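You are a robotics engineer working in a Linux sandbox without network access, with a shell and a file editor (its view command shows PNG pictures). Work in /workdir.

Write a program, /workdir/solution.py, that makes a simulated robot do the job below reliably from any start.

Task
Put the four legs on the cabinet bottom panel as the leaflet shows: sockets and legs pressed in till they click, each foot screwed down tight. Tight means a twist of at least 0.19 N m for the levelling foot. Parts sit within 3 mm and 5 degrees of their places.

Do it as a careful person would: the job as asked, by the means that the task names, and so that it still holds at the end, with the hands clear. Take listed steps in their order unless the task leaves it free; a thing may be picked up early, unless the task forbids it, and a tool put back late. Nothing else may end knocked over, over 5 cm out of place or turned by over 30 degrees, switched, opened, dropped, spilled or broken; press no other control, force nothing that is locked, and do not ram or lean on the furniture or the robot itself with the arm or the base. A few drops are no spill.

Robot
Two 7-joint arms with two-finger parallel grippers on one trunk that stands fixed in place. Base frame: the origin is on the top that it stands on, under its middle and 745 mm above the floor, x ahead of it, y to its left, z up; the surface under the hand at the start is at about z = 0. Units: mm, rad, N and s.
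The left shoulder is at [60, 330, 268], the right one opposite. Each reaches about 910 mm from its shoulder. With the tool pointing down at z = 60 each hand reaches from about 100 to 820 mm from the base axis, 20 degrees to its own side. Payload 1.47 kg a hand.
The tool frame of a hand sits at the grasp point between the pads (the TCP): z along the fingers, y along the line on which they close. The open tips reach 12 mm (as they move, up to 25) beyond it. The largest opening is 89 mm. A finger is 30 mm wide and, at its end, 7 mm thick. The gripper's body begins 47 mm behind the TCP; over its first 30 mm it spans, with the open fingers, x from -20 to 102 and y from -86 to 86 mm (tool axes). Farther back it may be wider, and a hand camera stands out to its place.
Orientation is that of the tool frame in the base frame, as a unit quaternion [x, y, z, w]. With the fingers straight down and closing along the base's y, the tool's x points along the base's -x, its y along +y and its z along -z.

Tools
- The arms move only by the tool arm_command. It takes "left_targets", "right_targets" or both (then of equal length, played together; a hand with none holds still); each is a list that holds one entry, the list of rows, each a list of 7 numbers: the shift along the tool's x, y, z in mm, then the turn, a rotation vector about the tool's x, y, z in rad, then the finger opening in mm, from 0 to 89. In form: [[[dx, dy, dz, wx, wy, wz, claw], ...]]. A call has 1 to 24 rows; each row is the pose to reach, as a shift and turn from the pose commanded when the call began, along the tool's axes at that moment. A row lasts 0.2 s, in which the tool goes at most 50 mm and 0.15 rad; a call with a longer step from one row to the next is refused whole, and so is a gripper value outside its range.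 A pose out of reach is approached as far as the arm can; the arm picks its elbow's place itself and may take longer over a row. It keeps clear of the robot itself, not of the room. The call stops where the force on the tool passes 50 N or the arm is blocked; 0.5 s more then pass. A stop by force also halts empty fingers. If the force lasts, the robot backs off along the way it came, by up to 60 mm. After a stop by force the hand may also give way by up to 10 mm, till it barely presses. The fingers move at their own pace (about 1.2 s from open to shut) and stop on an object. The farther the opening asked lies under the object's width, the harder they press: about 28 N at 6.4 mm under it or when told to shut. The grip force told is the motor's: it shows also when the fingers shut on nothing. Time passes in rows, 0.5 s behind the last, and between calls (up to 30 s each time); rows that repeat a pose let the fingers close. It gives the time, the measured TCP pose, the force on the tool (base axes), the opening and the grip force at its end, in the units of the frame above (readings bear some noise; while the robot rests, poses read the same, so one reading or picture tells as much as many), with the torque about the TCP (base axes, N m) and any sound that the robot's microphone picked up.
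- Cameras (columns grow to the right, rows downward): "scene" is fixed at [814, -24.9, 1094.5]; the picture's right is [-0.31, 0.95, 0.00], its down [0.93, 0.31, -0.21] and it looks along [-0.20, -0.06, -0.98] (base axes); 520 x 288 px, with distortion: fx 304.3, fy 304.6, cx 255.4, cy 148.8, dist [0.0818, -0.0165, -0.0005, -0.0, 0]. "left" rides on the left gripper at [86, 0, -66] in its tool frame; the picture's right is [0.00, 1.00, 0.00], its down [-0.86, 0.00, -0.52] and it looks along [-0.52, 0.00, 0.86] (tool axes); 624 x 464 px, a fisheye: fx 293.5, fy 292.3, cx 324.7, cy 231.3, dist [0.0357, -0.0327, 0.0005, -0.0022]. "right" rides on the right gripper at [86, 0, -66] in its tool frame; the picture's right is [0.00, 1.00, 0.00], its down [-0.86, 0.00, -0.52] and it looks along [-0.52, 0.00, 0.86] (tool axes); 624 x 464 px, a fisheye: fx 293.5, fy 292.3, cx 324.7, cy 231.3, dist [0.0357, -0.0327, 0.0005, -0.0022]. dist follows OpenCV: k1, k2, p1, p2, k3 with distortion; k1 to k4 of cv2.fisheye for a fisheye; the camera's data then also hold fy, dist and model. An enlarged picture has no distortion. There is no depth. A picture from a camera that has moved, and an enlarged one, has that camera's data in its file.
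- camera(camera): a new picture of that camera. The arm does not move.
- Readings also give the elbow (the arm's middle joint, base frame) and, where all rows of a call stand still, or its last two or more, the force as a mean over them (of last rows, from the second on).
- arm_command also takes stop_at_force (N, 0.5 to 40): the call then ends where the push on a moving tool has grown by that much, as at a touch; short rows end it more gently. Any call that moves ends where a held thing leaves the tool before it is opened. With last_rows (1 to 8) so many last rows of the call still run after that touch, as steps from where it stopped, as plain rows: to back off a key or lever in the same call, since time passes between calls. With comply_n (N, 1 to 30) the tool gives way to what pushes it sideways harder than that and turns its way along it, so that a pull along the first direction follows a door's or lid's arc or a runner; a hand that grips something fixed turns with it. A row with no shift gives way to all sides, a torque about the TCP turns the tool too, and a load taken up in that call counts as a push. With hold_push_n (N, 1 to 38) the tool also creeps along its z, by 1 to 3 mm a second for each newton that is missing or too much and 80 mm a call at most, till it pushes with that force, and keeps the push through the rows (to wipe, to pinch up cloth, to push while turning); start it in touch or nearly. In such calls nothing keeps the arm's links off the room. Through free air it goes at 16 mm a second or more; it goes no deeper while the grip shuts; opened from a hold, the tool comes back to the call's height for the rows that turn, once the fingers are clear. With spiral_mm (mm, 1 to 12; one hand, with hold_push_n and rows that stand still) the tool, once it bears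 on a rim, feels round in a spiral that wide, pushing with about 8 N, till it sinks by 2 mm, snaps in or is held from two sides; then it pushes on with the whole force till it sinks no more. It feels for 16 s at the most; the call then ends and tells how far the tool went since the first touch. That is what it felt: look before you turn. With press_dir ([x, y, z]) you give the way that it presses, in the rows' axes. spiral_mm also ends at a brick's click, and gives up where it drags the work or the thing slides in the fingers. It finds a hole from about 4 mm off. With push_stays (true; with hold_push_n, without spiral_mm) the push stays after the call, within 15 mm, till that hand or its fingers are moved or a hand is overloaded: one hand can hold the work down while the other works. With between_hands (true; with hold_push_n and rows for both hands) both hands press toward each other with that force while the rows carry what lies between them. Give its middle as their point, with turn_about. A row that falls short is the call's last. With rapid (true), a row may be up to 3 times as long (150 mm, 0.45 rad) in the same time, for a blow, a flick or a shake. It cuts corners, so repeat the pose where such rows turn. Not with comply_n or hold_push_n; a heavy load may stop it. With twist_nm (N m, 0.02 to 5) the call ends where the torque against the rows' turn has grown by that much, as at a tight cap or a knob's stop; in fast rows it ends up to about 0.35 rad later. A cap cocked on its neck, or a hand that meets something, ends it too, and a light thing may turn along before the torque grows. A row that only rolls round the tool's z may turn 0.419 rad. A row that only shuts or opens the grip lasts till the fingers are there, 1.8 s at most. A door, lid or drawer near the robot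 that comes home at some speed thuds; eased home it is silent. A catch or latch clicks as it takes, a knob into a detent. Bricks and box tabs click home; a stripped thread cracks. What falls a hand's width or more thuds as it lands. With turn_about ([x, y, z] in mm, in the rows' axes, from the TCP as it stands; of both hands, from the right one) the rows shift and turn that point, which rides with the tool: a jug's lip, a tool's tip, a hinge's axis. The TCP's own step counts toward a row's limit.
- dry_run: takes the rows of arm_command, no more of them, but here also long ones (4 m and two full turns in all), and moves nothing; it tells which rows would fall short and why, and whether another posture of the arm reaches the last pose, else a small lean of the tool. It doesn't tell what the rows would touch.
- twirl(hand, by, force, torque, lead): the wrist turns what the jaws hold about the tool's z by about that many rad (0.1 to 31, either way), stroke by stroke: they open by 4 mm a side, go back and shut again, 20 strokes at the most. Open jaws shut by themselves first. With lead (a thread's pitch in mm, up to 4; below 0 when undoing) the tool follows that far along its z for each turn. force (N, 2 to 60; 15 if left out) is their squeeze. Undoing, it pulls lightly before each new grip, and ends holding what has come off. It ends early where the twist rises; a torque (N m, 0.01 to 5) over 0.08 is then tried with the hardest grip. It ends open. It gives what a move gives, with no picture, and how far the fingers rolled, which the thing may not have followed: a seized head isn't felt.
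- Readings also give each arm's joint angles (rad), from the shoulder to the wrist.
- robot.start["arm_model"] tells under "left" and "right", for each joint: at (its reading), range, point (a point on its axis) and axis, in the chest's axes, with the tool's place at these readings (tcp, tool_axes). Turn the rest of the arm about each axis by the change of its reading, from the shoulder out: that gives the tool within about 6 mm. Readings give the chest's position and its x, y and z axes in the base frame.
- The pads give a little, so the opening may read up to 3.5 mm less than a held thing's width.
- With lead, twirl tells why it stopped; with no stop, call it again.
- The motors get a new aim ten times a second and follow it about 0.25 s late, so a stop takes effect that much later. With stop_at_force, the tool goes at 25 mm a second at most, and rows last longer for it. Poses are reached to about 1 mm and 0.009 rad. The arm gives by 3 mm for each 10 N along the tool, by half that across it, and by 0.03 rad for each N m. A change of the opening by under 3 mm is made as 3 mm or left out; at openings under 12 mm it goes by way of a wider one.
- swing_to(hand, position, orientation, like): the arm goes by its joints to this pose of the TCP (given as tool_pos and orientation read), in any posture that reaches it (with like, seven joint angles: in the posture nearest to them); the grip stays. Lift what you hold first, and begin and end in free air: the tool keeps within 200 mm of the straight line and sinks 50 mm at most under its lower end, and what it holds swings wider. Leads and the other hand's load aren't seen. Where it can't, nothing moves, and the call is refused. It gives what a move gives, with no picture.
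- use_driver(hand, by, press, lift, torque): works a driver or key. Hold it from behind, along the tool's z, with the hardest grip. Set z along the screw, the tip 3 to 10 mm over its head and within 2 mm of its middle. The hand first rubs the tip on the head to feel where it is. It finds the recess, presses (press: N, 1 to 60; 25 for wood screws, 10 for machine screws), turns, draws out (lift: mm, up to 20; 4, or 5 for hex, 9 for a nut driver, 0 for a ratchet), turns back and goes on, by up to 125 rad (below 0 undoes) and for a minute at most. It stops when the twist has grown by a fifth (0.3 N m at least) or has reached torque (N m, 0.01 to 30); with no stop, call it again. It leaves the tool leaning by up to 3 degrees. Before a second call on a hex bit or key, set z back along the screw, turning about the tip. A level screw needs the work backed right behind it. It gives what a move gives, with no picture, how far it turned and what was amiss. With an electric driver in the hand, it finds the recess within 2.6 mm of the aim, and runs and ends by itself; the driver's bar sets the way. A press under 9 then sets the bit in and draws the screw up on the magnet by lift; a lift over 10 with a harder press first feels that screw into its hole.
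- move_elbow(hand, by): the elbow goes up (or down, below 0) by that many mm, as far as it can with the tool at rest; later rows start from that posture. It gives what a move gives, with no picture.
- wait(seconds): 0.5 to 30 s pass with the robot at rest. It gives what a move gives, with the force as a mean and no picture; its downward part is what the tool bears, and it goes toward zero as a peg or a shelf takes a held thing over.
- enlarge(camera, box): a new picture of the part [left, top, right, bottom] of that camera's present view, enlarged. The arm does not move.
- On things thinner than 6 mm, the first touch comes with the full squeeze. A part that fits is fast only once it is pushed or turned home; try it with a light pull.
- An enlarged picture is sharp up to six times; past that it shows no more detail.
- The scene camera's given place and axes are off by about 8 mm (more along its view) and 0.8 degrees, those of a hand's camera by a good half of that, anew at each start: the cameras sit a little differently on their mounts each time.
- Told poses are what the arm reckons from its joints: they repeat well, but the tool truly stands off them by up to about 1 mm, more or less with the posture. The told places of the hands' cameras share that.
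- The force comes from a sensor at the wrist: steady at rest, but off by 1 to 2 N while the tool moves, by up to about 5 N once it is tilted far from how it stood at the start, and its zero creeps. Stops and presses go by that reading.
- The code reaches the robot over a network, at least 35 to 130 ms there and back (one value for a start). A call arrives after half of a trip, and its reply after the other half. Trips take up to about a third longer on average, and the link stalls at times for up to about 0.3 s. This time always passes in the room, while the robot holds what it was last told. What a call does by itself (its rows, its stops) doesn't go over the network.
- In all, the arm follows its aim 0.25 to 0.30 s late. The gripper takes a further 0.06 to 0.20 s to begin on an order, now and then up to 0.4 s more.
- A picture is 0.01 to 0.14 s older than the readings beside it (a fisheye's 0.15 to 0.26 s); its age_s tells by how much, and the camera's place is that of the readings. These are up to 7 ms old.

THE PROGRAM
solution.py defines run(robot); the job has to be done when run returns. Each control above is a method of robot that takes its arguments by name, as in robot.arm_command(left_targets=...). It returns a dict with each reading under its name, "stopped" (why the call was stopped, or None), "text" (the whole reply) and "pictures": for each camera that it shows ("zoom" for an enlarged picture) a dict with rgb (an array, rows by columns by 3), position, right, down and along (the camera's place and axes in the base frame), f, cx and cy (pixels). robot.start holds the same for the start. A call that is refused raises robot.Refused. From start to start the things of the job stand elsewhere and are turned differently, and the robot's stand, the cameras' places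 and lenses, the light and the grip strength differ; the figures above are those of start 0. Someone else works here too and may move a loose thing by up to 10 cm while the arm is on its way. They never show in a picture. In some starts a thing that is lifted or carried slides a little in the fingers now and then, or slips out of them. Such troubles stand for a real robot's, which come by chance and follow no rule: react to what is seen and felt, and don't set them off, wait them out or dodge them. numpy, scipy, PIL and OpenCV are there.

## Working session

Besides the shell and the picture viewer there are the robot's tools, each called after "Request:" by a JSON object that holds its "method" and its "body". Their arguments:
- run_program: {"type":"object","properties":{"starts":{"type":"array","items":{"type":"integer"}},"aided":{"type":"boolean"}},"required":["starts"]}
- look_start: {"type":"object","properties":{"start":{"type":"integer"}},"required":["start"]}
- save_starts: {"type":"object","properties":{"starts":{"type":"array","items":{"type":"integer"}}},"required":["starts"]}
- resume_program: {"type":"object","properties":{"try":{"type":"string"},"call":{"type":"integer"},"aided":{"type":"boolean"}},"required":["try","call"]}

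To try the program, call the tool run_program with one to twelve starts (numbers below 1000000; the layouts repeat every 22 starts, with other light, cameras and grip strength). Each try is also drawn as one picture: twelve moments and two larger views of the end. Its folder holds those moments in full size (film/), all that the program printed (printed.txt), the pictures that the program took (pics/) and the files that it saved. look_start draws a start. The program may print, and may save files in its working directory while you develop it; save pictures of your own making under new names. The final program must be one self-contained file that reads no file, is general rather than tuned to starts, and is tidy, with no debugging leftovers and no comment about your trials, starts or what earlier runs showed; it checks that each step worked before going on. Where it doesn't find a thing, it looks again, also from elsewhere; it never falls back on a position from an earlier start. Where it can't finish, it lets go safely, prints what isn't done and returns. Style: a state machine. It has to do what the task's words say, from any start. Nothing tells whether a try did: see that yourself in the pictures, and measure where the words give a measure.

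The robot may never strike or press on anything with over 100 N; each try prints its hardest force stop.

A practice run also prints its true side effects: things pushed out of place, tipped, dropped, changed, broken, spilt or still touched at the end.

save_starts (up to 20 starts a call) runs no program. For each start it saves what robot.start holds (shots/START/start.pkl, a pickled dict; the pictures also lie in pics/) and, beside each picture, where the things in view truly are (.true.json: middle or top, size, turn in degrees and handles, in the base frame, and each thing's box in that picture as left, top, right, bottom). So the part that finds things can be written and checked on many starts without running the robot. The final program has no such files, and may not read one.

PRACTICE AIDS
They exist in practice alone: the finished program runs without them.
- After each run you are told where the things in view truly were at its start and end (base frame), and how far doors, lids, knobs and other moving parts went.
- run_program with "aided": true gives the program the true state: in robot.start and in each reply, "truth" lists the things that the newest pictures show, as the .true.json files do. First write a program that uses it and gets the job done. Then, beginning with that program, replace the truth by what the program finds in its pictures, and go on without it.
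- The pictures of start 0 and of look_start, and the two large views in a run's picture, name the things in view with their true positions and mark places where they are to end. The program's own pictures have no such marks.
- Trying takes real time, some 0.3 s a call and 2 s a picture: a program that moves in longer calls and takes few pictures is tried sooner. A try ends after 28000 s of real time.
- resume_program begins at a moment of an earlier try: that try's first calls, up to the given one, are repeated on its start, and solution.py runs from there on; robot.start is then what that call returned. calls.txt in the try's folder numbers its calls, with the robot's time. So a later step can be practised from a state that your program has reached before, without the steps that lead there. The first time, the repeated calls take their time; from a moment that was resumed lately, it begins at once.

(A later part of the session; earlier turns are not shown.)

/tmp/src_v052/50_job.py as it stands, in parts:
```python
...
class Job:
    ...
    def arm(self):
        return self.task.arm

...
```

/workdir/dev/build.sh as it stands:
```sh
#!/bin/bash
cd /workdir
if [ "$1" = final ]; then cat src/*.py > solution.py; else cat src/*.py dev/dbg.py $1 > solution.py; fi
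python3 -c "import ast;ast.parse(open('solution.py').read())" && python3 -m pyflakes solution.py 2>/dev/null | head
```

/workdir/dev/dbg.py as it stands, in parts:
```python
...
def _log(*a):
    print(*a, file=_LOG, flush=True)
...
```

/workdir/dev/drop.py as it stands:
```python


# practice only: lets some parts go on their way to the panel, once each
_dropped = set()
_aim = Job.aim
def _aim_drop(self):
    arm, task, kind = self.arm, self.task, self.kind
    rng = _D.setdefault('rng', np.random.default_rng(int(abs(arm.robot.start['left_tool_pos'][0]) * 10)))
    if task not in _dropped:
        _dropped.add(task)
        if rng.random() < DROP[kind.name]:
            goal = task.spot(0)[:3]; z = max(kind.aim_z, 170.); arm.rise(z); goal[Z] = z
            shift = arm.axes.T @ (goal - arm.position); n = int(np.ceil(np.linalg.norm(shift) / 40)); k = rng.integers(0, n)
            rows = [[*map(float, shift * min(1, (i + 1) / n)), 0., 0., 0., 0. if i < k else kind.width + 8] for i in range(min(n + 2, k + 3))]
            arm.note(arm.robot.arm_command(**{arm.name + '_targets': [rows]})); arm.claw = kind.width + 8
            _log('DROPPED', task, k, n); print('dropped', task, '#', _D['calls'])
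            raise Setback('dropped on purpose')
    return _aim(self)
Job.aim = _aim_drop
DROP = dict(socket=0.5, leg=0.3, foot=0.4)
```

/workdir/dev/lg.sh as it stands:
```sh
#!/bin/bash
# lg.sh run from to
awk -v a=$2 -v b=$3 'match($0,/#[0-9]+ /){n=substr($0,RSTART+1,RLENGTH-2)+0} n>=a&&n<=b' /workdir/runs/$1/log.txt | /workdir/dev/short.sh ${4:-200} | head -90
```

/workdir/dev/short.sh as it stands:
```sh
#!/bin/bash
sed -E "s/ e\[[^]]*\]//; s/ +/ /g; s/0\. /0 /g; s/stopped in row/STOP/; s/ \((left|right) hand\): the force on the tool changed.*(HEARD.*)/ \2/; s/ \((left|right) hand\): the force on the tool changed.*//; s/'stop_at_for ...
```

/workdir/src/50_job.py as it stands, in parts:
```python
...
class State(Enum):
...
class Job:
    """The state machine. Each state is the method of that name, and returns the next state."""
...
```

```bash
cd /workdir; cat src/30_vision.py
```

```text
# ---------------------------------------------------------------- seeing

CAMERA_IN_TOOL = np.array([86.0, 0.0, -66.0])
CAMERA_AXES_IN_TOOL = np.array([[0.0, 1.0, 0.0], [-0.8562, 0.0, -0.5167], [-0.5167, 0.0, 0.8562]])


class View:
    """A picture of a hand camera. mount is that camera's shift and turn off its told place."""

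    def __init__(self, picture, mount, gap):
        u, _, vt = np.linalg.svd(np.array([picture["right"], picture["down"], picture["along"]], float))
        self.told_axes, self.told_origin = u @ vt, np.array(picture["position"], float)
        self.focal = np.array([picture["f"], picture["fy"]])
        self.centre = np.array([picture["cx"], picture["cy"]])
        self.dist = np.array(picture["dist"], float)
        self.gap = gap
        self.set_mount(mount)
        self.rgb = np.asarray(picture["rgb"], np.float32)
        soft = cv2.GaussianBlur(self.rgb, (0, 0), 0.7)
        soft /= np.percentile(soft, 90)
        self.channels = {"light": soft.mean(2), "wood": soft[..., 0] - soft[..., 2],
                         "glow": cv2.GaussianBlur(soft.mean(2), (0, 0), 1.5) + 0.12,
                         "unknown": np.ones(soft.shape[:2], np.float32)}

    def set_mount(self, mount):
        self.origin = self.told_origin + mount[:3] @ self.told_axes
        self.axes = Rotation.from_rotvec(mount[3:]).as_matrix().T @ self.told_axes

    def project(self, points):
        ahead = (points - self.origin) @ self.axes.T
        off_axis = np.hypot(ahead[..., 0], ahead[..., 1]) + 1e-9
        angle = np.arctan2(off_axis, ahead[..., 2])
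        bent = angle * np.polyval([*self.dist[::-1], 1.0], angle ** 2)
        return self.centre + self.focal * ahead[..., :2] * (bent / off_axis)[..., None]

    def in_tool(self, point):
        """A point in the tool's frame, reckoned from the camera alone, which repeats best."""
        return CAMERA_IN_TOOL + (point - self.told_origin) @ self.told_axes.T @ CAMERA_AXES_IN_TOOL

    def shows(self, points):
        """Which points lie in the picture, and neither behind a finger nor behind the gripper's body."""
        pixels = self.project(points)
        inside = (np.linalg.norm(pixels - self.centre, axis=-1) < 295) & (pixels[..., 1] > 4) & (pixels[..., 1] < 410)
        eye = self.in_tool(self.origin)
        sight = self.in_tool(points) - eye + 1e-9
        for side in (1, -1):
            box = np.array([[-17, side * (self.gap / 2 - 0.5), -47], [17, side * (self.gap / 2 + 30), 26]])
            cuts = np.sort([(box[0] - eye) / sight, (box[1] - eye) / sight], 0)
            inside &= cuts[0].max(-1) > np.minimum(cuts[1].min(-1), 1.0)
        return inside

    def blank(self, shape, pose):
        """Leaves a known part, or the rim of a known board, out of all matching."""
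        corners = np.round(self.project(pose[:3] + shape.points @ axes_of(pose).T)).astype(np.int32)
        if shape.bodies:
            lines = [cv2.convexHull(corners)]
            cv2.fillPoly(self.channels["unknown"], lines, 0)
        else:
            lines = np.split(corners, len(shape.parts))
        cv2.polylines(self.channels["unknown"], lines, True, 0, 4)

    def sample(self, channel, pixels, order=1):
        return ndimage.map_coordinates(self.channels[channel], [pixels[..., 1], pixels[..., 0]],
                                       order=order, mode="nearest")

    def outline(self, shape, pose):
        """The shape's edges in view: their rows, places in the base frame and normals in the picture."""
        axes = axes_of(pose)
        rows = shape.edges(axes.T @ (self.origin - pose[:3]))
        points = pose[:3] + rows[:, :3] @ axes.T
        shown = self.shows(points)
        rows, points = rows[shown], points[shown]
        pixels = self.project(points)
        along = self.project(points + 0.1 * rows[:, 6:9] @ axes.T) - pixels
        across = self.project(points + 0.1 * rows[:, 3:6] @ axes.T) - pixels
        normals = along[:, ::-1] * [1, -1] / (np.linalg.norm(along, axis=1)[:, None] + 1e-12)
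        normals *= np.where(np.sum(normals * across, 1) < 0, -1, 1)[:, None]
        return rows, points, normals, shown.mean()


FAINT_EDGE = 0.012   # the least change a pixel that counts as an edge


@dataclass
class Match:
    pose: np.ndarray
    share: float   # of the outline that lies on edges of the picture
    extent: float = 0.0   # how many of its points are in view

    @property
    def evidence(self):
        return (self.share - 0.3) * self.extent


def search(view, shape, pose, span, step=1.0, rises=(0.0,)):
    """The shift of a pose, within span and by one of the rises, at which the outline shows most clearly."""
    rows, points, normals, _ = view.outline(shape, pose)
    if len(rows) < 12:
        return pose
    steps = np.arange(-span, span + 0.1, step)
    shifts = np.array([[dx, dy, dz] for dx in steps for dy in steps for dz in rises])
    pixels = view.project(points + shifts[:, None])
    slope = view.sample(shape.channel, pixels + normals) - view.sample(shape.channel, pixels - normals)
    slope = np.where(rows[:, 9] == EITHER, np.abs(slope), slope * rows[:, 9]) / view.sample("glow", pixels)
    score = (slope / (np.abs(slope) + 0.1)) @ rows[:, 11]
    return pose + np.r_[shifts[score.argmax()], 0, 0, 0]


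def nearest_edges(view, channel, pixels, normals, change, reach):
    """How far along each normal the picture's nearest clear edge lies, and how strong it is."""
    offsets = np.arange(-reach - 1.0, reach + 1.01, 0.25)
    profile = view.sample(channel, pixels[:, None] + normals[:, None] * offsets[:, None], order=3)
    slope = np.gradient(profile, 0.25, axis=1) / view.sample("glow", pixels)[:, None]
    slope = np.where(change[:, None] == EITHER, np.abs(slope), slope * change[:, None])
    left, middle, right = slope[:, :-2], slope[:, 1:-1], slope[:, 2:]
    peaks = np.where((middle >= left) & (middle > right) & (middle > 0), middle, 0.0)
    best = (np.sqrt(peaks) * np.exp(-0.5 * (offsets[1:-1] / (0.7 * reach)) ** 2)).argmax(1)
    pick = np.arange(len(best)), best
    bend = np.minimum(left[pick] - 2 * middle[pick] + right[pick], -1e-9)
    return offsets[1:-1][best] + np.clip(0.125 * (left[pick] - right[pick]) / bend, -0.2, 0.2), peaks[pick]


class Trace:
    """The picture's edges that lie nearest to a shape's outline."""

    def __init__(self, view, shape, pose, reach):
        rows, points, self.normals, in_view = view.outline(shape, pose)
        self.view, self.points, self.weights = view, rows[:, :3], rows[:, 11]
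        self.usable = len(rows) >= 12 and in_view > 0.3
        if self.usable:
            pixels = view.project(points)
            offsets, self.strength = nearest_edges(view, shape.channel, pixels, self.normals, rows[:, 9], reach)
            self.found = pixels + self.normals * offsets[:, None]
            self.strength *= view.sample("unknown", self.found)
            self.trust = self.weights * np.clip(self.strength / (3 * FAINT_EDGE) - 0.2, 0, 1)

    def misses(self, pose):
        pixels = self.view.project(pose[:3] + self.points @ axes_of(pose).T)
        return np.sum((pixels - self.found) * self.normals, 1)

    def share(self, pose):
        on_edge = (np.abs(self.misses(pose)) < 0.8) & (self.strength > FAINT_EDGE)
        return float(on_edge @ self.weights / self.weights.sum())


def fit(views, shape, pose, free=(X, Y), reaches=(2.5, 1.5, 1.5)):
    """Moves the free parts of a pose till the shape's outline lies on the edges of the pictures."""
    units = np.diag([1, 1, 1, 0.02, 0.02, 0.02])[list(free)]

    def misses_at(guess):
        return np.concatenate([trace.misses(guess) for trace in traces])

    for reach in reaches:
        traces = [trace for trace in (Trace(view, shape, pose, reach) for view in views) if trace.usable]
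        if not traces:
            return Match(pose, 0.0)
        trust = np.concatenate([trace.trust for trace in traces])
        slopes = (np.array([misses_at(pose + 0.01 * unit) for unit in units]) - misses_at(pose)) / 0.01
        for _ in range(6):
            misses = misses_at(pose)
            weighted = slopes * trust / (1 + (misses / (0.3 * reach)) ** 2)
            pose = pose - np.linalg.solve(weighted @ slopes.T + 0.05 * np.eye(len(units)), weighted @ misses) @ units
    return Match(pose, np.mean([trace.share(pose) for trace in traces]), sum(trace.weights.sum() for trace in traces))


def fit_turned(view, shape, pose, free, reaches=(2.5, 1.5, 1.5)):
    """A fit that also tries other yaws for a socket whose flange doesn't match."""
    def flange_share(match):
        trace = Trace(view, FLANGE, match.pose, 1.5)
        return trace.share(match.pose) if trace.usable else 0.0

    first = fit([view], shape, pose, free, reaches)
    if shape is not SOCKET or YAW not in free or flange_share(first) > 0.7:
        return first
    turns = np.outer(np.radians(np.arange(-84, 90, 12)), np.eye(6)[YAW])
    best = max((fit([view], shape, first.pose + yaw, free, reaches) for yaw in turns), key=flange_share)
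    return best if flange_share(best) > max(0.7, flange_share(first) + 0.2) else first


def locate(view, shape, pose, span, free=(X, Y), rises=(0.0,)):
    return fit_turned(view, shape, search(view, shape, pose, span, rises=rises), free)


def refit_held(view, shape, pose, free):
    """Where a held thing is now: it may have slid along the pads, or tipped between them."""
    free, reaches = (*free, Z), (3, 2, 1.5, 1.5)
    best = fit_turned(view, shape, pose, (*free, PITCH), reaches)
    if best.share < 0.62:
        for pitch in np.radians([0, -5, 5, -10, 10, -16, 16, -22, 22]):
            tipped = pose + pitch * np.eye(6)[PITCH]
            start = search(view, shape, tipped, 8, 2.0, np.arange(-12.0, 5.0, 2.0))
            best = max(best, fit([view], shape, start, (*free, PITCH), reaches), key=lambda match: match.share)
    if abs(best.pose[PITCH] - pose[PITCH]) < 0.02:
        return fit([view], shape, np.r_[best.pose[:PITCH], pose[PITCH:]], free)
    return best


TABLE_X, TABLE_Y, MAP_STEP = (170.0, 830.0), (-800.0, 700.0), 3.0


def table_grid(z):
    xs, ys = np.meshgrid(np.arange(*TABLE_X, MAP_STEP), np.arange(*TABLE_Y, MAP_STEP), indexing="ij")
    return np.stack([xs, ys, np.full(xs.shape, z)], -1)


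def fit_board(view, shape, rough):
    near = search(view, shape, rough, 21, 1.5, (-12, -8, -4, 0, 4, 8, 12))
    return fit([view], shape, near, (X, Y, Z, YAW), (6, 4, 2.5, 2))


def find_boards(view, shape, half, top):
    """The places, best first, where a rectangular board stands out from the table."""
    ground = table_grid(top)
    shown = view.shows(ground).astype(np.float32)
    plan = view.sample(shape.channel, view.project(ground)).astype(np.float32) * shown
    reach = np.ceil((np.hypot(*half) + 20) / MAP_STEP)
    grid = np.stack(np.meshgrid(*[np.arange(-reach, reach + 1) * MAP_STEP] * 2, indexing="ij"), -1)
    best, best_yaw = np.full(plan.shape, -np.inf), np.zeros(plan.shape)
    for yaw in np.radians(np.arange(-45, 46, 3)):
        beyond = (np.abs(grid @ turn(UP, yaw)[:2, :2]) - half).max(-1)
        means = []
        for band in ((beyond > -15) & (beyond < 0), (beyond > 0) & (beyond < 15)):
            kernel = (band / band.sum()).astype(np.float32)
            cover = cv2.filter2D(shown, -1, kernel, borderType=cv2.BORDER_CONSTANT)
            means.append(cv2.filter2D(plan, -1, kernel, borderType=cv2.BORDER_CONSTANT) / (cover + 1e-3))
        score = np.where(cover > 0.6, (means[0] - means[1]) * np.sqrt(np.abs(cover)), -np.inf)
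        best_yaw[score > best] = yaw
        best = np.maximum(best, score)
    matches = []
    for _ in range(3):
        peak = np.unravel_index(best.argmax(), best.shape)
        if best[peak] < 0.03:
            break
        matches.append(fit_board(view, shape, pose_at(*ground[peak], best_yaw[peak])))
        best[np.linalg.norm(ground - ground[peak], axis=-1) < 120] = -np.inf
    return sorted(matches, key=lambda match: -match.share)


def calibrate(views, rough):
    """The camera's mount and the panel's pose that explain the bare panel in all views, or None."""
    traces = []
    for view in views:
        match = fit([view], BARE_PANEL, fit_board(view, BARE_PANEL, rough).pose, range(6))
        if match.share > 0.75:
            traces.append(Trace(view, BARE_PANEL, match.pose, 1.5))
    if len(traces) < 4:
        return None
    usual = np.array([4, 4, 6, 0.008, 0.008, 0.008])

    def misses(guess):
        panel = pose_at(*guess[6:8], PANEL_TOP, guess[8])
        for trace in traces:
            trace.view.set_mount(guess[:6])
        return np.concatenate([guess[:6] / usual] + [trace.misses(panel) * np.sqrt(trace.trust) for trace in traces])

    result = least_squares(misses, np.r_[np.zeros(6), rough[[X, Y, YAW]]], x_scale=np.r_[usual, 4, 4, 0.01],
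                           loss="soft_l1", f_scale=0.3)
    if np.percentile(np.abs(misses(result.x)), 75) > 0.8:
        return None
    return result.x[:6], pose_at(*result.x[6:8], PANEL_TOP, result.x[8])


DIRECTIONS, MOST_SHIFT = 12, 60     # of edges that are told apart, and of an outline in pixels
LEAFLET_X, BRINK_X = 340.0, 695.0   # the open table lies between the leaflet and its far edge


def edge_windows(view):
    """For each direction and pixel, how clear the edges round it are."""
    down, right = np.gradient(view.channels["light"]) / view.channels["glow"] * view.channels["unknown"]
    maps = []
    for angle in np.arange(DIRECTIONS) * np.pi / DIRECTIONS:
        across, along = np.cos(angle) * right + np.sin(angle) * down, np.cos(angle) * down - np.sin(angle) * right
        slope = np.maximum(np.abs(across) - 1.5 * np.abs(along), 0).astype(np.float32)
        clear = cv2.GaussianBlur(cv2.dilate(slope / (slope + 0.03), np.ones((3, 3))), (0, 0), 1.0)
        maps.append(np.pad(clear, MOST_SHIFT) - 0.25)
    return np.lib.stride_tricks.sliding_window_view(np.array(maps), (2 * MOST_SHIFT + 1,) * 2, (1, 2))[..., ::2, ::2]


def attitudes(spins, step):
    """Axes spread evenly over all the ways that a part can lie."""
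    for tilt in np.linspace(0, np.pi, 2 * round(np.pi / 2 / step) + 1):
        for heading in np.linspace(0, 2 * np.pi, max(1, int(2 * np.pi * np.sin(tilt) / step)), endpoint=False):
            for spin in 0.1 + np.arange(spins) * np.pi / spins:
                yield Rotation.from_euler("ZXZ", [heading, tilt, spin]).as_matrix()


def middle_of(shape, pose):
    return pose[:3] + axes_of(pose)[:, Z] * shape.points[:, Z].min() / 2


def guess_loose(views, shape, spins, spots, span):
    """The rough poses, best first, in which a part might lie within span of one of the spots."""
    windows = [edge_windows(view) for view in views]
    steps = np.arange(-span, span + 1, 2.5)
    shifts = np.stack(np.meshgrid(steps, steps, np.arange(0.0, 31.0, 6.0)), -1).reshape(-1, 3)
    half_length = -shape.points[:, Z].min() / 2
    guesses = []
    for spot in spots:
        middle = np.r_[spot[:2], half_length]
        moves = [view.project(middle + shifts) - view.project(middle) for view in views]
        moves = np.clip(np.round((np.array(moves) + MOST_SHIFT) / 2), 0, MOST_SHIFT).astype(int)
        for axes in attitudes(spins, min(0.3, 10 / half_length)):
            pose = pose_of(np.r_[spot[:2] + half_length * axes[:2, Z], -(shape.points @ axes[Z]).min()], axes)
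            score = np.zeros(len(shifts))
            for view, window, move in zip(views, windows, moves):
                rows, points, normals, _ = view.outline(shape, pose)
                u, v = np.round(view.project(points)).astype(int).T
                direction = np.round(np.arctan2(normals[:, 1], normals[:, 0]) * DIRECTIONS / np.pi).astype(int)
                score += np.tensordot(rows[:, 11], window[direction % DIRECTIONS, v, u], 1)[move[:, 1], move[:, 0]]
            guesses.append((score.max(), pose + np.r_[shifts[score.argmax()], 0, 0, 0]))
    chosen = []
    for _, pose in sorted(guesses, key=lambda guess: -guess[0]):
        if len(chosen) < 14 + 2 * len(spots) and sum(apart(pose, other) < 30 for other in chosen) < 10:
            chosen.append(pose)
    return chosen


def fit_loose(views, shape, guesses):
    """The matches, best first, to which rough poses of a fallen part lead."""
    matches = [fit(views, shape, pose, range(6), (4, 3, 2, 1.5)) for pose in guesses]
    return sorted((match for match in matches if LEAFLET_X < middle_of(shape, match.pose)[X] < BRINK_X),
                  key=lambda match: -match.evidence)
```

```bash
cd /workdir; cat > dev/reseat.py <<'E'


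_t0 = Job.tighten
_forced = set()
def _t1(self):
    s = _t0(self)
    if self.task not in _forced and self.task.end * self.arm.side < 0:
        _forced.add(self.task); _log('FORCED RESEAT')
        return State.RESEAT_LEG
    return s
Job.tighten = _t1
E
cat dev/drop.py dev/reseat.py > /tmp/x.py; dev/build.sh /tmp/x.py
```

```text
(no output)
```

Request:
{"method": "run_program", "body": {"starts": [30,41,207,56], "aided": true}}

```text
start 30: the program ran to its end; ended at 682 s after 465 calls; force stops 0; side effects: lg foot is still touched; picture: runs/065_start30/film.png
truly, at the start (base frame, mm): leg socket middle [582.0, -595.0, 31.0], turned 84.0 degrees; cabinet leg middle [393.0, -575.0, 59.0], turned 84.0 degrees; levelling foot middle [487.0, -585.0, 27.0], turned 84.0 degrees; leg socket middle [591.0, -504.0, 31.0], turned 84.0 degrees; cabinet leg middle [403.0, -484.0, 59.0], turned 84.0 degrees; levelling foot middle [497.0, -494.0, 27.0], turned 84.0 degrees; leg socket middle [578.0, 134.0, 31.0], turned 86.0 degrees; cabinet leg middle [388.0, 148.0, 59.0], turned 86.0 degrees; levelling foot middle [483.0, 141.0, 27.0], turned 86.0 degrees; leg socket middle [584.0, 226.0, 31.0], turned 86.0 degrees; cabinet leg middle [395.0, 239.0, 59.0], turned 86.0 degrees; levelling foot middle [489.0, 233.0, 27.0], turned 86.0 degrees; cabinet base leaflet middle [196.0, -52.0, 133.0], turned 89.0 degrees; leg holder middle [486.0, 187.0, 11.0], turned 86.0 degrees; cabinet bottom panel middle [485.0, -175.0, 9.0], turned 90.0 degrees; leg holder middle [492.0, -540.0, 11.0], turned 84.0 degrees
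truly, at the end (base frame, mm): leg socket middle [405.0, -345.0, 27.0], turned 90.0 degrees; cabinet leg middle [405.0, -345.0, 79.0], turned 90.0 degrees; levelling foot middle [487.0, -585.0, 27.0], turned 84.0 degrees; leg socket middle [565.0, -345.0, 27.0], turned 90.0 degrees; cabinet leg middle [565.0, -345.0, 79.0], turned 85.0 degrees; levelling foot middle [497.0, -494.0, 27.0], turned 84.0 degrees; leg socket middle [565.0, -6.0, 27.0], turned 90.0 degrees; cabinet leg middle [565.0, -5.0, 79.0], turned 90.0 degrees; levelling foot middle [486.0, 175.0, 293.0], turned -128.0 degrees; leg socket middle [405.0, -6.0, 27.0], turned 90.0 degrees; cabinet leg middle [405.0, -5.0, 79.0], turned 90.0 degrees; levelling foot middle [489.0, 233.0, 27.0], turned 86.0 degrees; leg holder middle [486.0, 187.0, 11.0], turned 86.0 degrees; leg holder middle [492.0, -540.0, 11.0], turned 84.0 degrees; cabinet base leaflet middle [196.0, -52.0, 133.0], turned 89.0 degrees
heard thud grip the far right socket # 117
dropped the far right socket # 117
At the far right socket: dropped on purpose
heard thud grip the far right leg # 270
dropped the far right leg # 270
At the far right leg: dropped on purpose
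dropped the far left foot # 383
At the far left foot: dropped on purpose
  in set_down # 451
At the far left foot: it can't be set down
  in set_down # 452
At the far left foot: it can't be set down
  in set_down # 453
At the far left foot: it can't be set down
  in set_down # 454
At the far left foot: it can't be set down
  in set_down # 455
At the far left foot: it can't be set down
  in set_down # 456
At the far left foot: it can't be set down
  in set_down # 457
At the far left foot: it can't be set down
  in set_down # 458
At the far left foot: it can't be set down
  in set_down # 459
At the far left foot: it can't be set down
  in set_down # 460
At the far left foot: it can't be set down
  in set_down # 461
At the far left foot: it can't be set down
  in set_down # 462
At the far left foot: it can't be set down
Not done: the far left foot, the near left foot, the far right foot, the near right foot
  in set_down # 462
  in give_up # 462
At the far left foot: it can't be set down
calls 465 looks 107

start 41: the program ran to its end; ended at 1481 s after 978 calls; force stops 0; side effects: none; picture: runs/065_start41/film.png
truly, at the start (base frame, mm): leg socket middle [578.0, -537.0, 31.0], turned 88.0 degrees; cabinet leg middle [388.0, -530.0, 59.0], turned 88.0 degrees; levelling foot middle [483.0, -534.0, 27.0], turned 88.0 degrees; leg socket middle [581.0, -445.0, 31.0], turned 88.0 degrees; cabinet leg middle [392.0, -438.0, 59.0], turned 88.0 degrees; levelling foot middle [486.0, -442.0, 27.0], turned 88.0 degrees; leg socket middle [560.0, 189.0, 31.0], turned 91.0 degrees; cabinet leg middle [370.0, 185.0, 59.0], turned 91.0 degrees; levelling foot middle [465.0, 187.0, 27.0], turned 91.0 degrees; leg socket middle [558.0, 281.0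, 31.0], turned 91.0 degrees; cabinet leg middle [368.0, 277.0, 59.0], turned 91.0 degrees; levelling foot middle [463.0, 279.0, 27.0], turned 91.0 degrees; cabinet base leaflet middle [191.0, -52.0, 133.0], turned 87.0 degrees; leg holder middle [464.0, 233.0, 11.0], turned 91.0 degrees; cabinet bottom panel middle [485.0, -125.0, 9.0], turned 90.0 degrees; leg holder middle [485.0, -488.0, 11.0], turned 88.0 degrees
truly, at the end (base frame, mm): leg socket middle [405.0, -295.0, 27.0], turned 90.0 degrees; cabinet leg middle [405.0, -295.0, 79.0], turned -126.0 degrees; levelling foot middle [405.0, -295.0, 129.0], turned 86.0 degrees; leg socket middle [565.0, -295.0, 27.0], turned 90.0 degrees; cabinet leg middle [565.0, -296.0, 80.0], turned 32.0 degrees; levelling foot middle [565.0, -296.0, 130.0], turned 41.0 degrees; leg socket middle [566.0, 44.0, 27.0], turned 90.0 degrees; cabinet leg middle [565.0, 44.0, 79.0], turned 87.0 degrees; levelling foot middle [565.0, 44.0, 129.0], turned 97.0 degrees; leg socket middle [406.0, 44.0, 27.0], turned -90.0 degrees; cabinet leg middle [406.0, 45.0, 80.0], turned 91.0 degrees; levelling foot middle [406.0, 45.0, 130.0], turned 32.0 degrees; leg holder middle [485.0, -488.0, 11.0], turned 88.0 degrees; leg holder middle [464.0, 233.0, 11.0], turned 91.0 degrees
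truly, parts that move: vice handle turns from 0 (shut) to 4900 (open) degrees: 0 at the start, 0 to 0 on the way, 0 at the end
heard thud grip the near left socket # 88
dropped the near left socket # 88
At the near left socket: dropped on purpose
heard thud grip the far right socket # 178
dropped the far right socket # 178
At the far right socket: dropped on purpose
heard thud grip the near right socket # 221
dropped the near right socket # 221
At the near right socket: dropped on purpose
heard thud grip the near right leg # 381
dropped the near right leg # 381
At the near right leg: dropped on purpose
heard pop tighten the far left foot # 559
heard thud grip the near left foot # 591
dropped the near left foot # 591
At the near left foot: dropped on purpose
heard pop reseat_leg the near left foot # 762
  in screw # 764
At the near left foot: stopped in row 1 (left hand): the held thing left the tool; the commanded pose is now the measured one
  in screw # 775
At the near left foot: stopped in row 1 (left hand): the held thing left the tool; the commanded pose is now the measured one
heard pop reseat_leg the far right foot # 857
  in screw # 864
At the far right foot: stopped in row 1 (right hand): the held thing left the tool; the commanded pose is now the measured one
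calls 978 looks 166

start 207: the program ran to its end; ended at 736 s after 455 calls; force stops 0; side effects: none; picture: runs/065_start207/film.png
truly, at the start (base frame, mm): leg socket middle [580.0, -471.0, 31.0], turned 90.0 degrees; cabinet leg middle [390.0, -471.0, 59.0], turned 90.0 degrees; levelling foot middle [485.0, -471.0, 27.0], turned 90.0 degrees; leg socket middle [580.0, -379.0, 31.0], turned 90.0 degrees; cabinet leg middle [390.0, -379.0, 59.0], turned 90.0 degrees; levelling foot middle [485.0, -379.0, 27.0], turned 90.0 degrees; leg socket middle [585.0, 235.0, 31.0], turned 89.0 degrees; cabinet leg middle [395.0, 238.0, 59.0], turned 89.0 degrees; levelling foot middle [490.0, 237.0, 27.0], turned 89.0 degrees; leg socket middle [586.0, 327.0, 31.0], turned 89.0 degrees; cabinet leg middle [396.0, 330.0, 59.0], turned 89.0 degrees; levelling foot middle [491.0, 329.0, 27.0], turned 89.0 degrees; cabinet bottom panel middle [485.0, -75.0, 9.0], turned 90.0 degrees; leg holder middle [490.0, 283.0, 11.0], turned 89.0 degrees; leg holder middle [485.0, -425.0, 11.0], turned 90.0 degrees; cabinet base leaflet middle [183.0, -50.0, 133.0], turned 87.0 degrees
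truly, at the end (base frame, mm): leg socket middle [405.0, -245.0, 27.0], turned 90.0 degrees; cabinet leg middle [390.0, -471.0, 59.0], turned 90.0 degrees; levelling foot middle [485.0, -471.0, 27.0], turned 90.0 degrees; leg socket middle [565.0, -246.0, 27.0], turned 90.0 degrees; cabinet leg middle [465.0, -282.0, 35.0], turned 174.0 degrees; levelling foot middle [485.0, -379.0, 27.0], turned 90.0 degrees; leg socket middle [565.0, 94.0, 27.0], turned 90.0 degrees; cabinet leg middle [565.0, 95.0, 79.0], turned 90.0 degrees; levelling foot middle [490.0, 237.0, 27.0], turned 89.0 degrees; leg socket middle [405.0, 94.0, 27.0], turned 90.0 degrees; cabinet leg middle [405.0, 95.0, 79.0], turned -77.0 degrees; levelling foot middle [491.0, 329.0, 27.0], turned 89.0 degrees; leg holder middle [485.0, -425.0, 11.0], turned 90.0 degrees; leg holder middle [490.0, 283.0, 11.0], turned 89.0 degrees
dropped the near left socket # 92
At the near left socket: dropped on purpose
heard thud grip the near left leg # 256
dropped the near left leg # 256
At the near left leg: dropped on purpose
heard thud grip the far right leg # 372
dropped the far right leg # 372
At the far right leg: dropped on purpose
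At the far right leg: the hand can't get at where it lies
At the far right leg: the hand can't get at where it lies
Not done: the far right leg, the near right leg, the far left foot, the near left foot, the far right foot, the near right foot
calls 455 looks 109

start 56: the program ran to its end; ended at 1071 s after 657 calls; force stops 0; side effects: lg foot on the floor; picture: runs/065_start56/film.png
truly, at the start (base frame, mm): leg socket middle [580.0, -471.0, 31.0], turned 90.0 degrees; cabinet leg middle [390.0, -471.0, 59.0], turned 90.0 degrees; levelling foot middle [485.0, -471.0, 27.0], turned 90.0 degrees; leg socket middle [580.0, -379.0, 31.0], turned 90.0 degrees; cabinet leg middle [390.0, -379.0, 59.0], turned 90.0 degrees; levelling foot middle [485.0, -379.0, 27.0], turned 90.0 degrees; leg socket middle [578.0, 233.0, 31.0], turned 86.0 degrees; cabinet leg middle [389.0, 246.0, 59.0], turned 86.0 degrees; levelling foot middle [483.0, 240.0, 27.0], turned 86.0 degrees; leg socket middle [585.0, 325.0, 31.0], turned 86.0 degrees; cabinet leg middle [395.0, 338.0, 59.0], turned 86.0 degrees; levelling foot middle [490.0, 332.0, 27.0], turned 86.0 degrees; cabinet base leaflet middle [233.0, -185.0, 133.0], turned 91.0 degrees; leg holder middle [487.0, 286.0, 11.0], turned 86.0 degrees; cabinet bottom panel middle [485.0, -75.0, 9.0], turned 90.0 degrees; leg holder middle [485.0, -425.0, 11.0], turned 90.0 degrees
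truly, at the end (base frame, mm): leg socket middle [405.0, -245.0, 27.0], turned 90.0 degrees; cabinet leg middle [405.0, -245.0, 79.0], turned 31.0 degrees; levelling foot middle [485.0, -471.0, 27.0], turned 90.0 degrees; leg socket middle [565.0, -245.0, 27.0], turned -90.0 degrees; cabinet leg middle [565.0, -245.0, 79.0], turned 90.0 degrees; levelling foot middle [485.0, -379.0, 27.0], turned 90.0 degrees; leg socket middle [565.0, 95.0, 27.0], turned 90.0 degrees; cabinet leg middle [565.0, 95.0, 79.0], turned 90.0 degrees; leg socket middle [405.0, 95.0, 27.0], turned 90.0 degrees; cabinet leg middle [405.0, 95.0, 79.0], turned 90.0 degrees; levelling foot middle [490.0, 332.0, 27.0], turned 86.0 degrees; leg holder middle [485.0, -425.0, 11.0], turned 90.0 degrees; leg holder middle [487.0, 286.0, 11.0], turned 86.0 degrees; cabinet base leaflet middle [233.0, -185.0, 133.0], turned 91.0 degrees
dropped the near left socket # 88
At the near left socket: dropped on purpose
heard thud grip the far right socket # 209
dropped the far right socket # 209
At the far right socket: dropped on purpose
heard thud grip the near right leg # 401
dropped the near right leg # 401
At the near right leg: dropped on purpose
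heard thud grip the far left foot # 545
dropped the far left foot # 545
At the far left foot: dropped on purpose
heard thud, thud recover the far left foot # 546
Not done: the far left foot, the near left foot, the far right foot, the near right foot
calls 657 looks 165
```

```bash
cd /workdir; dev/lg.sh 065_start41 752 800 190; echo ......; dev/lg.sh 065_start41 850 880 190
```

```text
 #752 1147.8 l n1 [0 0 0 0 0 0.05 0 ] -> [406.3, 44.5, 149.5] tilt[-4 -4] F[-0.5, -0.7, 0.5] T[0.05, -0.07, 0.18] g55.6 j7 0.56 
 #753 1148.6 l n1 [0 0 0 0 0 0.05 0 ] -> [406.3, 44.4, 149.5] tilt[-4 -4] F[-0.6, -0.3, 0.6] T[-0.01, -0.08, 0.21] g55.6 j7 0.50 
 #754 1149.4 l n1 [0 0 0 0 0 0.05 0 ] -> [406.3, 44.4, 149.5] tilt[-4 -4] F[-0.6, -0.4, 0.6] T[0.01, -0.08, 0.25] g55.6 j7 0.46 
 #755 1150.2 l n1 [0 0 0 0 0 0.05 0 ] -> [406.3, 44.3, 149.5] tilt[-5 -3] F[-0.6, -0.8, 0.3] T[0.07, -0.07, 0.28] g55.6 j7 0.41 
 #756 1151.6 l n2 [ 0 0 0 0 0 0 75.3] -> [406.3, 44.3, 149.4] tilt[-5 -3] F[-0.2, -0.2, 0.5] T[0.04, -0.05, 0.0] g75.2 j7 0.40 
 #757 1152.6 l n2 [ -0.11 0.15 -32.85 0 0 0 75.3 ] -> [405.5, 44.5, 182.0] tilt[-3 -4] F[-0.4, -0.2, 0.3] T[0.03, -0.07, -0.01] g75.2 j7 0.38 
FORCED RESEAT
RESEAT_LEG the near left foot
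 #758 1153.5 l n1 [-0.01 0.04 -8.6 0 0 0 75.3 ] -> [405.4, 44.3, 191.1] tilt[-3 -4] F[-0.4, -0.1, 0.3] T[0.01, -0.07, 0.0] g75.2 j7 0.38 
 #759 1154.8 l n1 [ 0 0 0 0 0 -0.3 38. ] -> [405.5, 44.2, 190.9] tilt[-4 -6] F[-0.2, 0.1, 0.3] T[-0.01, -0.05, 0.01] g38.0 j7 0.67 
 #760 1155.8 l n2 [-0.11 0.08 1.8 0 0 0 38. ] -> [405.6, 44.2, 188.8] tilt[-4 -6] F[-0.1, 0.2, 0.2] T[-0.03, -0.04, 0.01] g38.0 j7 0.67 
 #761 1159.9 l n18 [ 0.07 -0.1 17.2 0 0 0 38. ] {saf: 1.5} -> [405.7, 44.7, 174.7] tilt[-4 -6] F[-0.3, -0.1, 1.0] T[0.03, -0.07, 0.0] g38.4 j7 0.68 STOP 17
 #762 1162.5 l n10 [ 0 0 0 0 0 0 38.] {push: 23} -> [407.9, 43.4, 174.0] tilt[2 2] F[-5.7, 5.0, 24.4] T[0.47, 0.39, 0.02] g36.4 j7 0.69 HEARD pop
 #763 1164.5 l n7 [ 0 0 0 0 0 0 38.] {push: 32, 'comply_n': 1.5} -> [407.0, 43.5, 173.7] tilt[0 4] F[-1.5, 0.7, 31.9] T[0.04, 0.0, 0.0] g37.2 j7 0.69 
SCREW the near left foot
 #764 1165.5 l n1 [ -0 -0.18 -45. 0 0 0 38. ] -> [402.0, 48.3, 199.2] tilt[-22 18] F[-0.4, 0.0, 0.6] T[0.0, -0.09, 0.0] g38.4 j7 0.67 STOP 1 (left hand): the held thing left the tool; the co
SETBACK STOP 1 (left hand): the held thing left the tool; the commanded pose is now the measured one
RECOVER the near left foot
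 #765 1166.5 l n2 [ 0 0 0 0 0 0 38.] -> [402.1, 48.2, 199.3] tilt[-24 18] F[-0.3, -0.1, 0.2] T[0.02, -0.05, 0.0] g38.4 j7 0.67 
 #766 1167.9 l n2 [ 0 0 0 0 0 0 54.4] -> [402.1, 48.2, 199.3] tilt[-24 18] F[-0.3, -0.2, 0.3] T[0.03, -0.06, 0.0] g54.4 j7 0.67 
 #767 1169.1 l n3 [ -1.34 -1. -55.67 0 0 0 54.4 ] -> [401.4, 48.7, 254.9] tilt[-22 18] F[-0.2, -0.2, 0.2] T[0.04, -0.04, 0.0] g54.0 j7 0.65 
 #768 1170.5 l n2 [ 0 0 0 0 0 0 76.] -> [401.5, 48.6, 255.0] tilt[-22 18] F[-0.1, -0.3, 0.3] T[0.05, -0.03, 0.0] g76.0 j7 0.65 
VERIFY the near left foot
 #769 1171.5 l n2 [ 4.56 5.17 29.57 -0.02 0.02 -0.01 76. ] -> [405.9, 43.7, 224.4] tilt[0 2] F[-0.4, -0.2, 0.5] T[0.03, -0.07, 0.01] g76.0 j7 0.67 
 #770 look 146 left [('leg', [405.0, 45.0, 80.0], 91.0, 0), ('foot', [405.0, 45.0, 130.0], 31.0, 0)]
 locate ['FOOT'] [405.7 43.57 151.02] [0.11 0 0 ] moved [ 0.31 -0.37 0.77] share 0.92
SCREW the near left foot
RESEAT_LEG the near left foot
 #771 1172.7 l n2 [-0.2 0.2 35.3 0 0 0 38. ] -> [405.6, 43.4, 189.9] tilt[0 2] F[-0.4, 0.0, 0.4] T[0.0, -0.07, 0.0] g38.0 j7 0.69 
 #772 1176.6 l n19 [-0 0.04 18.3 0 0 0 38. ] {saf: 1.5} -> [406.2, 43.2, 175.6] tilt[0 2] F[-0.2, -0.4, 1.0] T[0.03, -0.07, 0.0] g38.4 j7 0.70 STOP 17
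 #773 1179.8 l n10 [ 0 0 0 0 0 0 38.] {push: 23} -> [407.1, 42.6, 174.1] tilt[2 6] F[-4.5, 3.9, 22.0] T[0.3, 0.31, 0.0] g36.4 j7 0.70 
 #774 1181.8 l n7 [ 0 0 0 0 0 0 38.] {push: 32, 'comply_n': 1.5} -> [406.8, 42.9, 173.8] tilt[-2 6] F[-1.2, 0.7, 32.0] T[0.01, -0.01, 0.0] g36.8 j7 0.70 
SCREW the near left foot
 #775 1182.7 l n1 [ -0.09 -0.27 -45. 0 0 0 38. ] -> [401.8, 47.2, 199.1] tilt[-24 18] F[-0.1, 0.0, 0.7] T[-0.01, -0.02, -0.01] g38.4 j7 0.68 STOP 1 (left hand): the held thing left the tool;
SETBACK STOP 1 (left hand): the held thing left the tool; the commanded pose is now the measured one
RECOVER the near left foot
 #776 1183.7 l n2 [ 0 0 0 0 0 0 38.] -> [401.9, 47.1, 198.9] tilt[-26 18] F[-0.3, 0.1, 0.4] T[-0.01, -0.05, 0.0] g38.4 j7 0.68 
 #777 1185.1 l n2 [ 0 0 0 0 0 0 54.4] -> [401.9, 47.1, 198.9] tilt[-26 18] F[-0.3, 0.1, 0.4] T[-0.01, -0.06, 0.0] g54.4 j7 0.68 
 #778 1186.3 l n3 [ -1.46 -1.01 -56.07 0 0 0 54.4 ] -> [401.5, 46.9, 255.2] tilt[-26 18] F[-0.2, -0.1, 0.2] T[0.01, -0.04, -0.01] g54.4 j7 0.66 
 #779 1188.0 l n2 [ 0 0 0 0 0 0 76.] -> [401.6, 46.8, 255.3] tilt[-26 18] F[-0.2, -0.1, 0.4] T[0.02, -0.05, -0.01] g75.6 j7 0.66 
VERIFY the near left foot
 #780 1189.0 l n2 [ 4.55 3.41 29.89 -0.02 0.03 0 76. ] -> [405.2, 44.6, 225.2] tilt[2 0] F[0.0, -0.1, 0.6] T[0.03, -0.01, 0.0] g75.6 j7 0.67 
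 #781 look 147 left [('leg', [406.0, 45.0, 80.0], 91.0, 0), ('foot', [406.0, 45.0, 130.0], 32.0, 0)]
 locate ['FOOT'] [405.96 43.84 151.28] [0.11 0 0 ] moved [ 0.58 -0.1 1.03] share 0.94
PLAN the near left foot
FIND the far right foot
 #782 1190.1 l n2 [ 0.15 0 -74.8 0 0 0 76. ] -> [405.7, 43.7, 300.6] tilt[ 4 -2] F[-0.3, 0.3, 0.4] T[-0.03, -0.05, -0.02] g75.6 j7 0.65 
 #783 1192.0 l n6 [ 79.66 -180.24 0.56 0 0 0 76. ] -> [485.2, 225.2, 299.9] tilt[ 2 -2] F[-0.3, -0.3, 0.3] T[0.04, -0.05, 0.0] g75.6 j7 0.23 
 #784 1193.4 r n4 [ 2.93 -33.7 99.25 0 0 0.04 76. ] -> [487.5, -441.6, 199.9] tilt[-6 -4] F[-0.1, 0.1, -0.7] T[-0.03, -0.01, 0.02] g75.6 j7 -0.17 
 #785 1194.6 r n3 [ 0.86 0.07 76.4 0 0.01 0 76. ] -> [488.4, -443.1, 123.7] tilt[ 0 -4] F[0.0, 0.2, -0.6] T[-0.04, 0.0, 0.01] g75.6 j7 -0.26 
 #786 look 148 right [('foot', [486.0, -442.0, 27.0], 88.0, 0)]
 locate ['FOOT'] [ 487.58 -441.7 48.5 ] [-2.5 0 0 ] moved [-0.31 0.3 0 ] share 0.91
GRIP the far right foot
 #787 1195.9 r n3 [-0.87 -1.53 41.19 0 0 0 76. ] -> [488.1, -441.3, 82.3] tilt[ 0 -4] F[-0.1, 0.3, -0.8] T[-0.06, -0.01, 0.01] g75.6 j7 -0.32 
 #788 1198.3 r n9 [-0 -0.13 33.3 0 0 0 76. ] {saf: 6} -> [487.9, -441.4, 48.7] tilt[ 0 -4] F[-0.1, 0.2, -0.9] T[-0.04, -0.01, 0.01] g75.6 j7 -0.38 
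 #789 look 149 right [('foot', [486.0, -442.0, 27.0], 88.0, 0)]
 locate ['FOOT'] [ 487.13 -441.5 47.62] [-2.5 0 0 ] moved [-0.45 0.2 -0.88] share 0.88
 #790 1200.3 r n2 [0 0 0 0 0 0 0.] -> [488.2, -441.6, 49.1] tilt[ 0 -4] F[-0.1, 0.1, -0.6] T[-0.04, 0.0, 0.01] g55.6 j7 -0.38 
 #791 1201.7 r n4 [ 0 0.12 -30 0 0 0 0 ] -> [487.9, -441.5, 79.5] tilt[ 0 -4] F[0.1, 0.6, -1.1] T[-0.1, 0.01, 0.01] g55.6 j7 -0.32 
AIM the far right foot
 #792 1203.1 r n4 [ 0.01 0.54 -135.5 0 0 0 0 ] -> [487.5, -441.3, 214.4] tilt[ 0 -4] F[0.2, 0.1, -1.0] T[-0.03, 0.04, 0.01] g55.6 j7 -0.17 
 #793 1205.1 r n6 [ 72.69 -148.77 -1.19 0 0 -0.03 0 ] -> [566.5, -295.1, 215.2] tilt[ 6 -8] F[0.0, -0.1, -1.1] T[0.0, 0.01, 0.01] g55.6 j7 0.04 
 #794 look 150 right [('leg', [565.0, -295.0, 79.0], 91.0, 0), ('foot', [565.0, -295.0, 194.0], 90.0, 0)]
 held moved [0.23 0.15 1.13] [0 0 0.] share 0.84
 locate ['LEG'] [ 565.45 -295.55 131. ] [-0.36 0 0 ] moved [-0.63 -0 0 ] share 0.68
ALIGN the far right foot
 #795 1206.3 r n2 [-0.88 0.21 35.23 0 -0.01 -0.01 0 ] -> [565.8, -296.5, 179.9] tilt[ 0 -2] F[0.0, 0.2, -1.1] T[-0.04, 0.01, 0.01] g55.6 j7 -0.00 
 #796 1207.7 r n4 [ 0.02 -0.92 -0.07 0 0 0 0 ] -> [565.9, -295.1, 180.6] tilt[ 0 -2] F[0.0, -0.1, -1.0] T[0.0, 0.0, 0.0] g55.6 j7 0.00 
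 #797 look 151 right [('leg', [565.0, -295.0, 79.0], 91.0, 0), ('foot', [564.0, -295.0, 159.0], 90.0, 0)]
 locate ['FLANGE_FRONT'] [ 565.78 -295.59 46. ] [-0.36 0 0 ] moved [ 0.33 -0.04 0 ] share 1.00
 held moved [-0.02 -0.37 -0.26] [0 0 0.] share 0.84
SET_FOOT the far right foot
 #798 1208.9 r n2 [0 0 0 0 0 0 0.] -> [565.9, -295.2, 180.5] tilt[ 0 -2] F[-0.1, 0.1, -1.1] T[-0.02, -0.01, 0.01] g55.6 j7 0.00 
 #799 1211.9 r n12 [-0 -0.04 17.52 0 0 0 0 ] {saf: 2.5} -> [566.0, -295.6, 162.7] tilt[ 0 -2] F[0.8, 0.0, -0.7] T[0.0, -0.02, 0.02] g55.6 j7 -0.01 
 #800 look 152 right [('leg', [565.0, -295.0, 79.0], 91.0, 0), ('foot', [564.0, -296.0, 141.0], 90.0, 0)]
 locate ['FLANGE_FRONT'] [ 565.63 -295.44 46. ] [-0.36 0 0 ] moved [0.18 0.12 0 ] share 1.00
......
 #850 1296.2 r n1 [0 0 0 0 0 0.05 0 ] -> [565.5, -295.6, 149.2] tilt[-3 -3] F[0.0, -0.3, -0.9] T[-0.04, 0.0, 0.24] g55.6 j7 0.50 
 #851 1297.0 r n1 [0 0 0 0 0 0.05 0 ] -> [565.5, -295.6, 149.1] tilt[-3 -3] F[0.1, -0.4, -0.7] T[0.0, 0.01, 0.29] g55.6 j7 0.55 
 #852 1298.4 r n2 [ 0 0 0 0 0 0 75.3] -> [565.5, -295.6, 149.1] tilt[-3 -5] F[0.1, 0.1, -0.9] T[-0.03, 0.02, 0.01] g75.2 j7 0.56 
 #853 1299.4 r n2 [ -0.01 0.21 -33.15 0 0 0 75.3 ] -> [565.0, -295.5, 182.3] tilt[-3 -5] F[-0.1, 0.2, -0.7] T[-0.04, -0.01, 0.01] g75.2 j7 0.56 
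FORCED RESEAT
RESEAT_LEG the far right foot
 #854 1300.2 r n1 [-0 0.05 -8.3 0 0 0 75.3 ] -> [565.4, -295.8, 190.5] tilt[-3 -5] F[0.1, 0.0, -1.0] T[0.0, 0.03, 0.01] g75.2 j7 0.56 
 #855 1301.2 r n2 [ 0 0 0 0 0 -0.5 38. ] -> [565.1, -295.3, 190.3] tilt[ 0 -6] F[0.2, 0.2, -0.9] T[-0.04, 0.03, 0.01] g38.0 j7 0.07 
 #856 1305.6 r n19 [-0 -0.11 18.7 0 0 0 38. ] {saf: 1.5} -> [566.1, -295.6, 174.4] tilt[ 0 -6] F[0.0, 0.1, -0.1] T[-0.03, 0.02, 0.01] g38.4 j7 0.07 STOP 19
 #857 1308.2 r n10 [ 0 0 0 0 0 0 38.] {push: 23} -> [567.8, -295.3, 174.1] tilt[-2 0] F[-5.7, 0.6, 21.4] T[-0.04, 0.48, -0.01] g35.6 j7 0.06 HEARD pop
 #858 1310.3 r n7 [ 0 0 0 0 0 0 38.] {push: 32, 'comply_n': 1.5} -> [567.4, -294.8, 174.0] tilt[-6 -2] F[-1.2, -0.5, 31.3] T[-0.05, 0.04, 0.01] g35.6 j7 0.07 
SCREW the far right foot
 #859 1311.6 r n1 [ -0.27 0.09 -45. 0 0 0 38. ] -> [560.8, -295.7, 196.5] tilt[-36 -6] F[0.2, 0.0, -0.9] T[-0.02, 0.03, 0.01] g38.0 j7 0.07 
RESEAT_LEG the far right foot
 #860 1312.7 r n2 [ 4.91 -0.57 7.22 0 0 0 38. ] -> [565.2, -295.1, 188.4] tilt[-36 -6] F[0.0, 0.0, -0.9] T[-0.02, 0.01, 0.01] g38.0 j7 0.07 
 #861 1316.3 r n17 [ 0.6 -0.1 16.79 0 0 0 38. ] {saf: 1.5} -> [565.8, -295.0, 176.3] tilt[-34 -4] F[0.0, 0.1, 0.3] T[0.0, 0.0, 0.01] g38.0 j7 0.07 STOP 16
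 #862 1319.2 r n10 [ 0 0 0 0 0 0 38.] {push: 23} -> [568.6, -295.0, 174.3] tilt[-22 -2] F[-4.6, -0.2, 24.0] T[-0.11, 0.09, 0.0] g36.4 j7 0.07 
 #863 1321.2 r n7 [ 0 0 0 0 0 0 38.] {push: 32, 'comply_n': 1.5} -> [566.2, -294.8, 173.8] tilt[-8 -4] F[-1.1, 0.5, 31.0] T[-0.05, -0.15, 0.01] g37.2 j7 0.07 
SCREW the far right foot
 #864 1322.2 r n1 [ -0.36 0.18 -45. 0 0 0 38. ] -> [559.7, -295.7, 195.5] tilt[-44 -6] F[0.1, 0.1, -0.7] T[-0.02, 0.01, 0.01] g38.0 j7 0.07 STOP 1 (right hand): the held thing left the tool;
SETBACK STOP 1 (right hand): the held thing left the tool; the commanded pose is now the measured one
RECOVER the far right foot
 #865 1323.2 r n2 [ 0 0 0 0 0 0 38.] -> [559.7, -295.6, 195.3] tilt[-46 -6] F[0.2, 0.1, -0.8] T[-0.03, 0.03, 0.01] g38.0 j7 0.07 
 #866 1324.6 r n2 [ 0 0 0 0 0 0 54.] -> [559.7, -295.6, 195.3] tilt[-46 -6] F[0.2, 0.1, -0.9] T[-0.03, 0.04, 0.01] g54.0 j7 0.07 
 #867 1325.8 r n3 [ -2.74 0.37 -59.64 0 0 0 54. ] -> [558.9, -295.2, 255.1] tilt[-44 -4] F[0.1, 0.1, -0.9] T[-0.02, 0.02, 0.01] g54.0 j7 0.07 
 #868 1327.2 r n2 [ 0 0 0 0 0 0 76.] -> [559.0, -295.2, 255.2] tilt[-44 -4] F[0.1, 0.1, -0.8] T[-0.02, 0.03, 0.01] g76.0 j7 0.07 
VERIFY the far right foot
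 #869 1328.3 r n2 [ 7.77 0.21 29.64 0 0.04 0 76. ] -> [565.9, -295.8, 225.1] tilt[-6 -4] F[0.1, 0.1, -0.6] T[-0.03, 0.01, 0.01] g76.0 j7 0.07 
 #870 look 155 right [('leg', [565.0, -296.0, 80.0], 32.0, 0), ('foot', [565.0, -296.0, 130.0], 41.0, 0)]
 locate ['FOOT'] [ 565.81 -295.29 150.79] [-0.36 0 0 ] moved [0.36 0.26 0.54] share 0.95
PLAN the far right foot
FIND the near right foot
 #871 1329.4 r n2 [ -0.45 0.3 -74.9 0 0 0 76. ] -> [565.6, -296.2, 299.5] tilt[ 4 -6] F[0.0, 0.1, -1.4] T[-0.03, 0.01, 0.01] g76.0 j7 0.07 
 #872 1331.4 r n6 [-79.52 179.34 0.25 0.01 0 -0.01 76. ] -> [484.6, -474.5, 300.8] tilt[0 4] F[0.0, 0.3, -0.8] T[-0.05, 0.01, 0.01] g76.0 j7 -0.31 
 #873 swing [ 0.37 -0.15 -0.7 2. 0 1.3 -0.33] -> [0.302, -0.124, -0.593, 1.943, -0.068, 1.304, -0.274] [484.7, -474.4, 300.5] [75.1, -355.8, 564.2] None
 #874 1334.1 r n4 [ -0.85 59.91 100.26 0 0 0.05 76. ] -> [483.9, -534.2, 200.4] tilt[-4 4] F[0.0, 0.5, -1.1] T[-0.08, 0.01, 0.01] g76.0 j7 -0.43 
 #875 1335.3 r n3 [ 0.29 0.02 76.9 0 0 0 76. ] -> [483.8, -533.9, 123.2] tilt[-4 6] F[0.0, 0.2, -0.8] T[-0.05, -0.01, 0.01] g76.0 j7 -0.53 
 #876 look 156 right [('foot', [483.0, -534.0, 27.0], 88.0, 0)]
 locate ['FOOT'] [ 484.28 -533.59 48.5 ] [-2.5 0 0 ] moved [0.4 0.32 0 ] share 0.87
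GRIP the near right foot
 #877 1336.6 r n3 [ 0.64 -0.08 40.7 -0.01 0 0 76. ] -> [485.1, -533.2, 82.1] tilt[ 2 -2] F[0.1, 0.2, -0.8] T[-0.05, 0.01, 0.01] g76.0 j7 -0.59 
 #878 1339.1 r n9 [-0.07 -0.06 33.1 0 0 0 76. ] {saf: 6} -> [484.3, -533.7, 49.6] tilt[ 2 -2] F[0.0, 0.0, -0.8] T[-0.02, 0.0, 0.01] g76.0 j7 -0.65 
 #879 look 157 right [('foot', [483.0, -534.0, 27.0], 88.0, 0)]
 locate ['FOOT'] [ 483.65 -533.63 48.18] [-2.5 0 0 ] moved [-0.64 -0.04 -0.32] share 0.85
 #880 1341.4 r n2 [0 0 0 0 0 0 0.] -> [484.7, -533.2, 49.7] tilt[ 2 -2] F[0.2, 0.3, -0.6] T[-0.05, 0.04, 0.01] g55.6 j7 -0.65 
```

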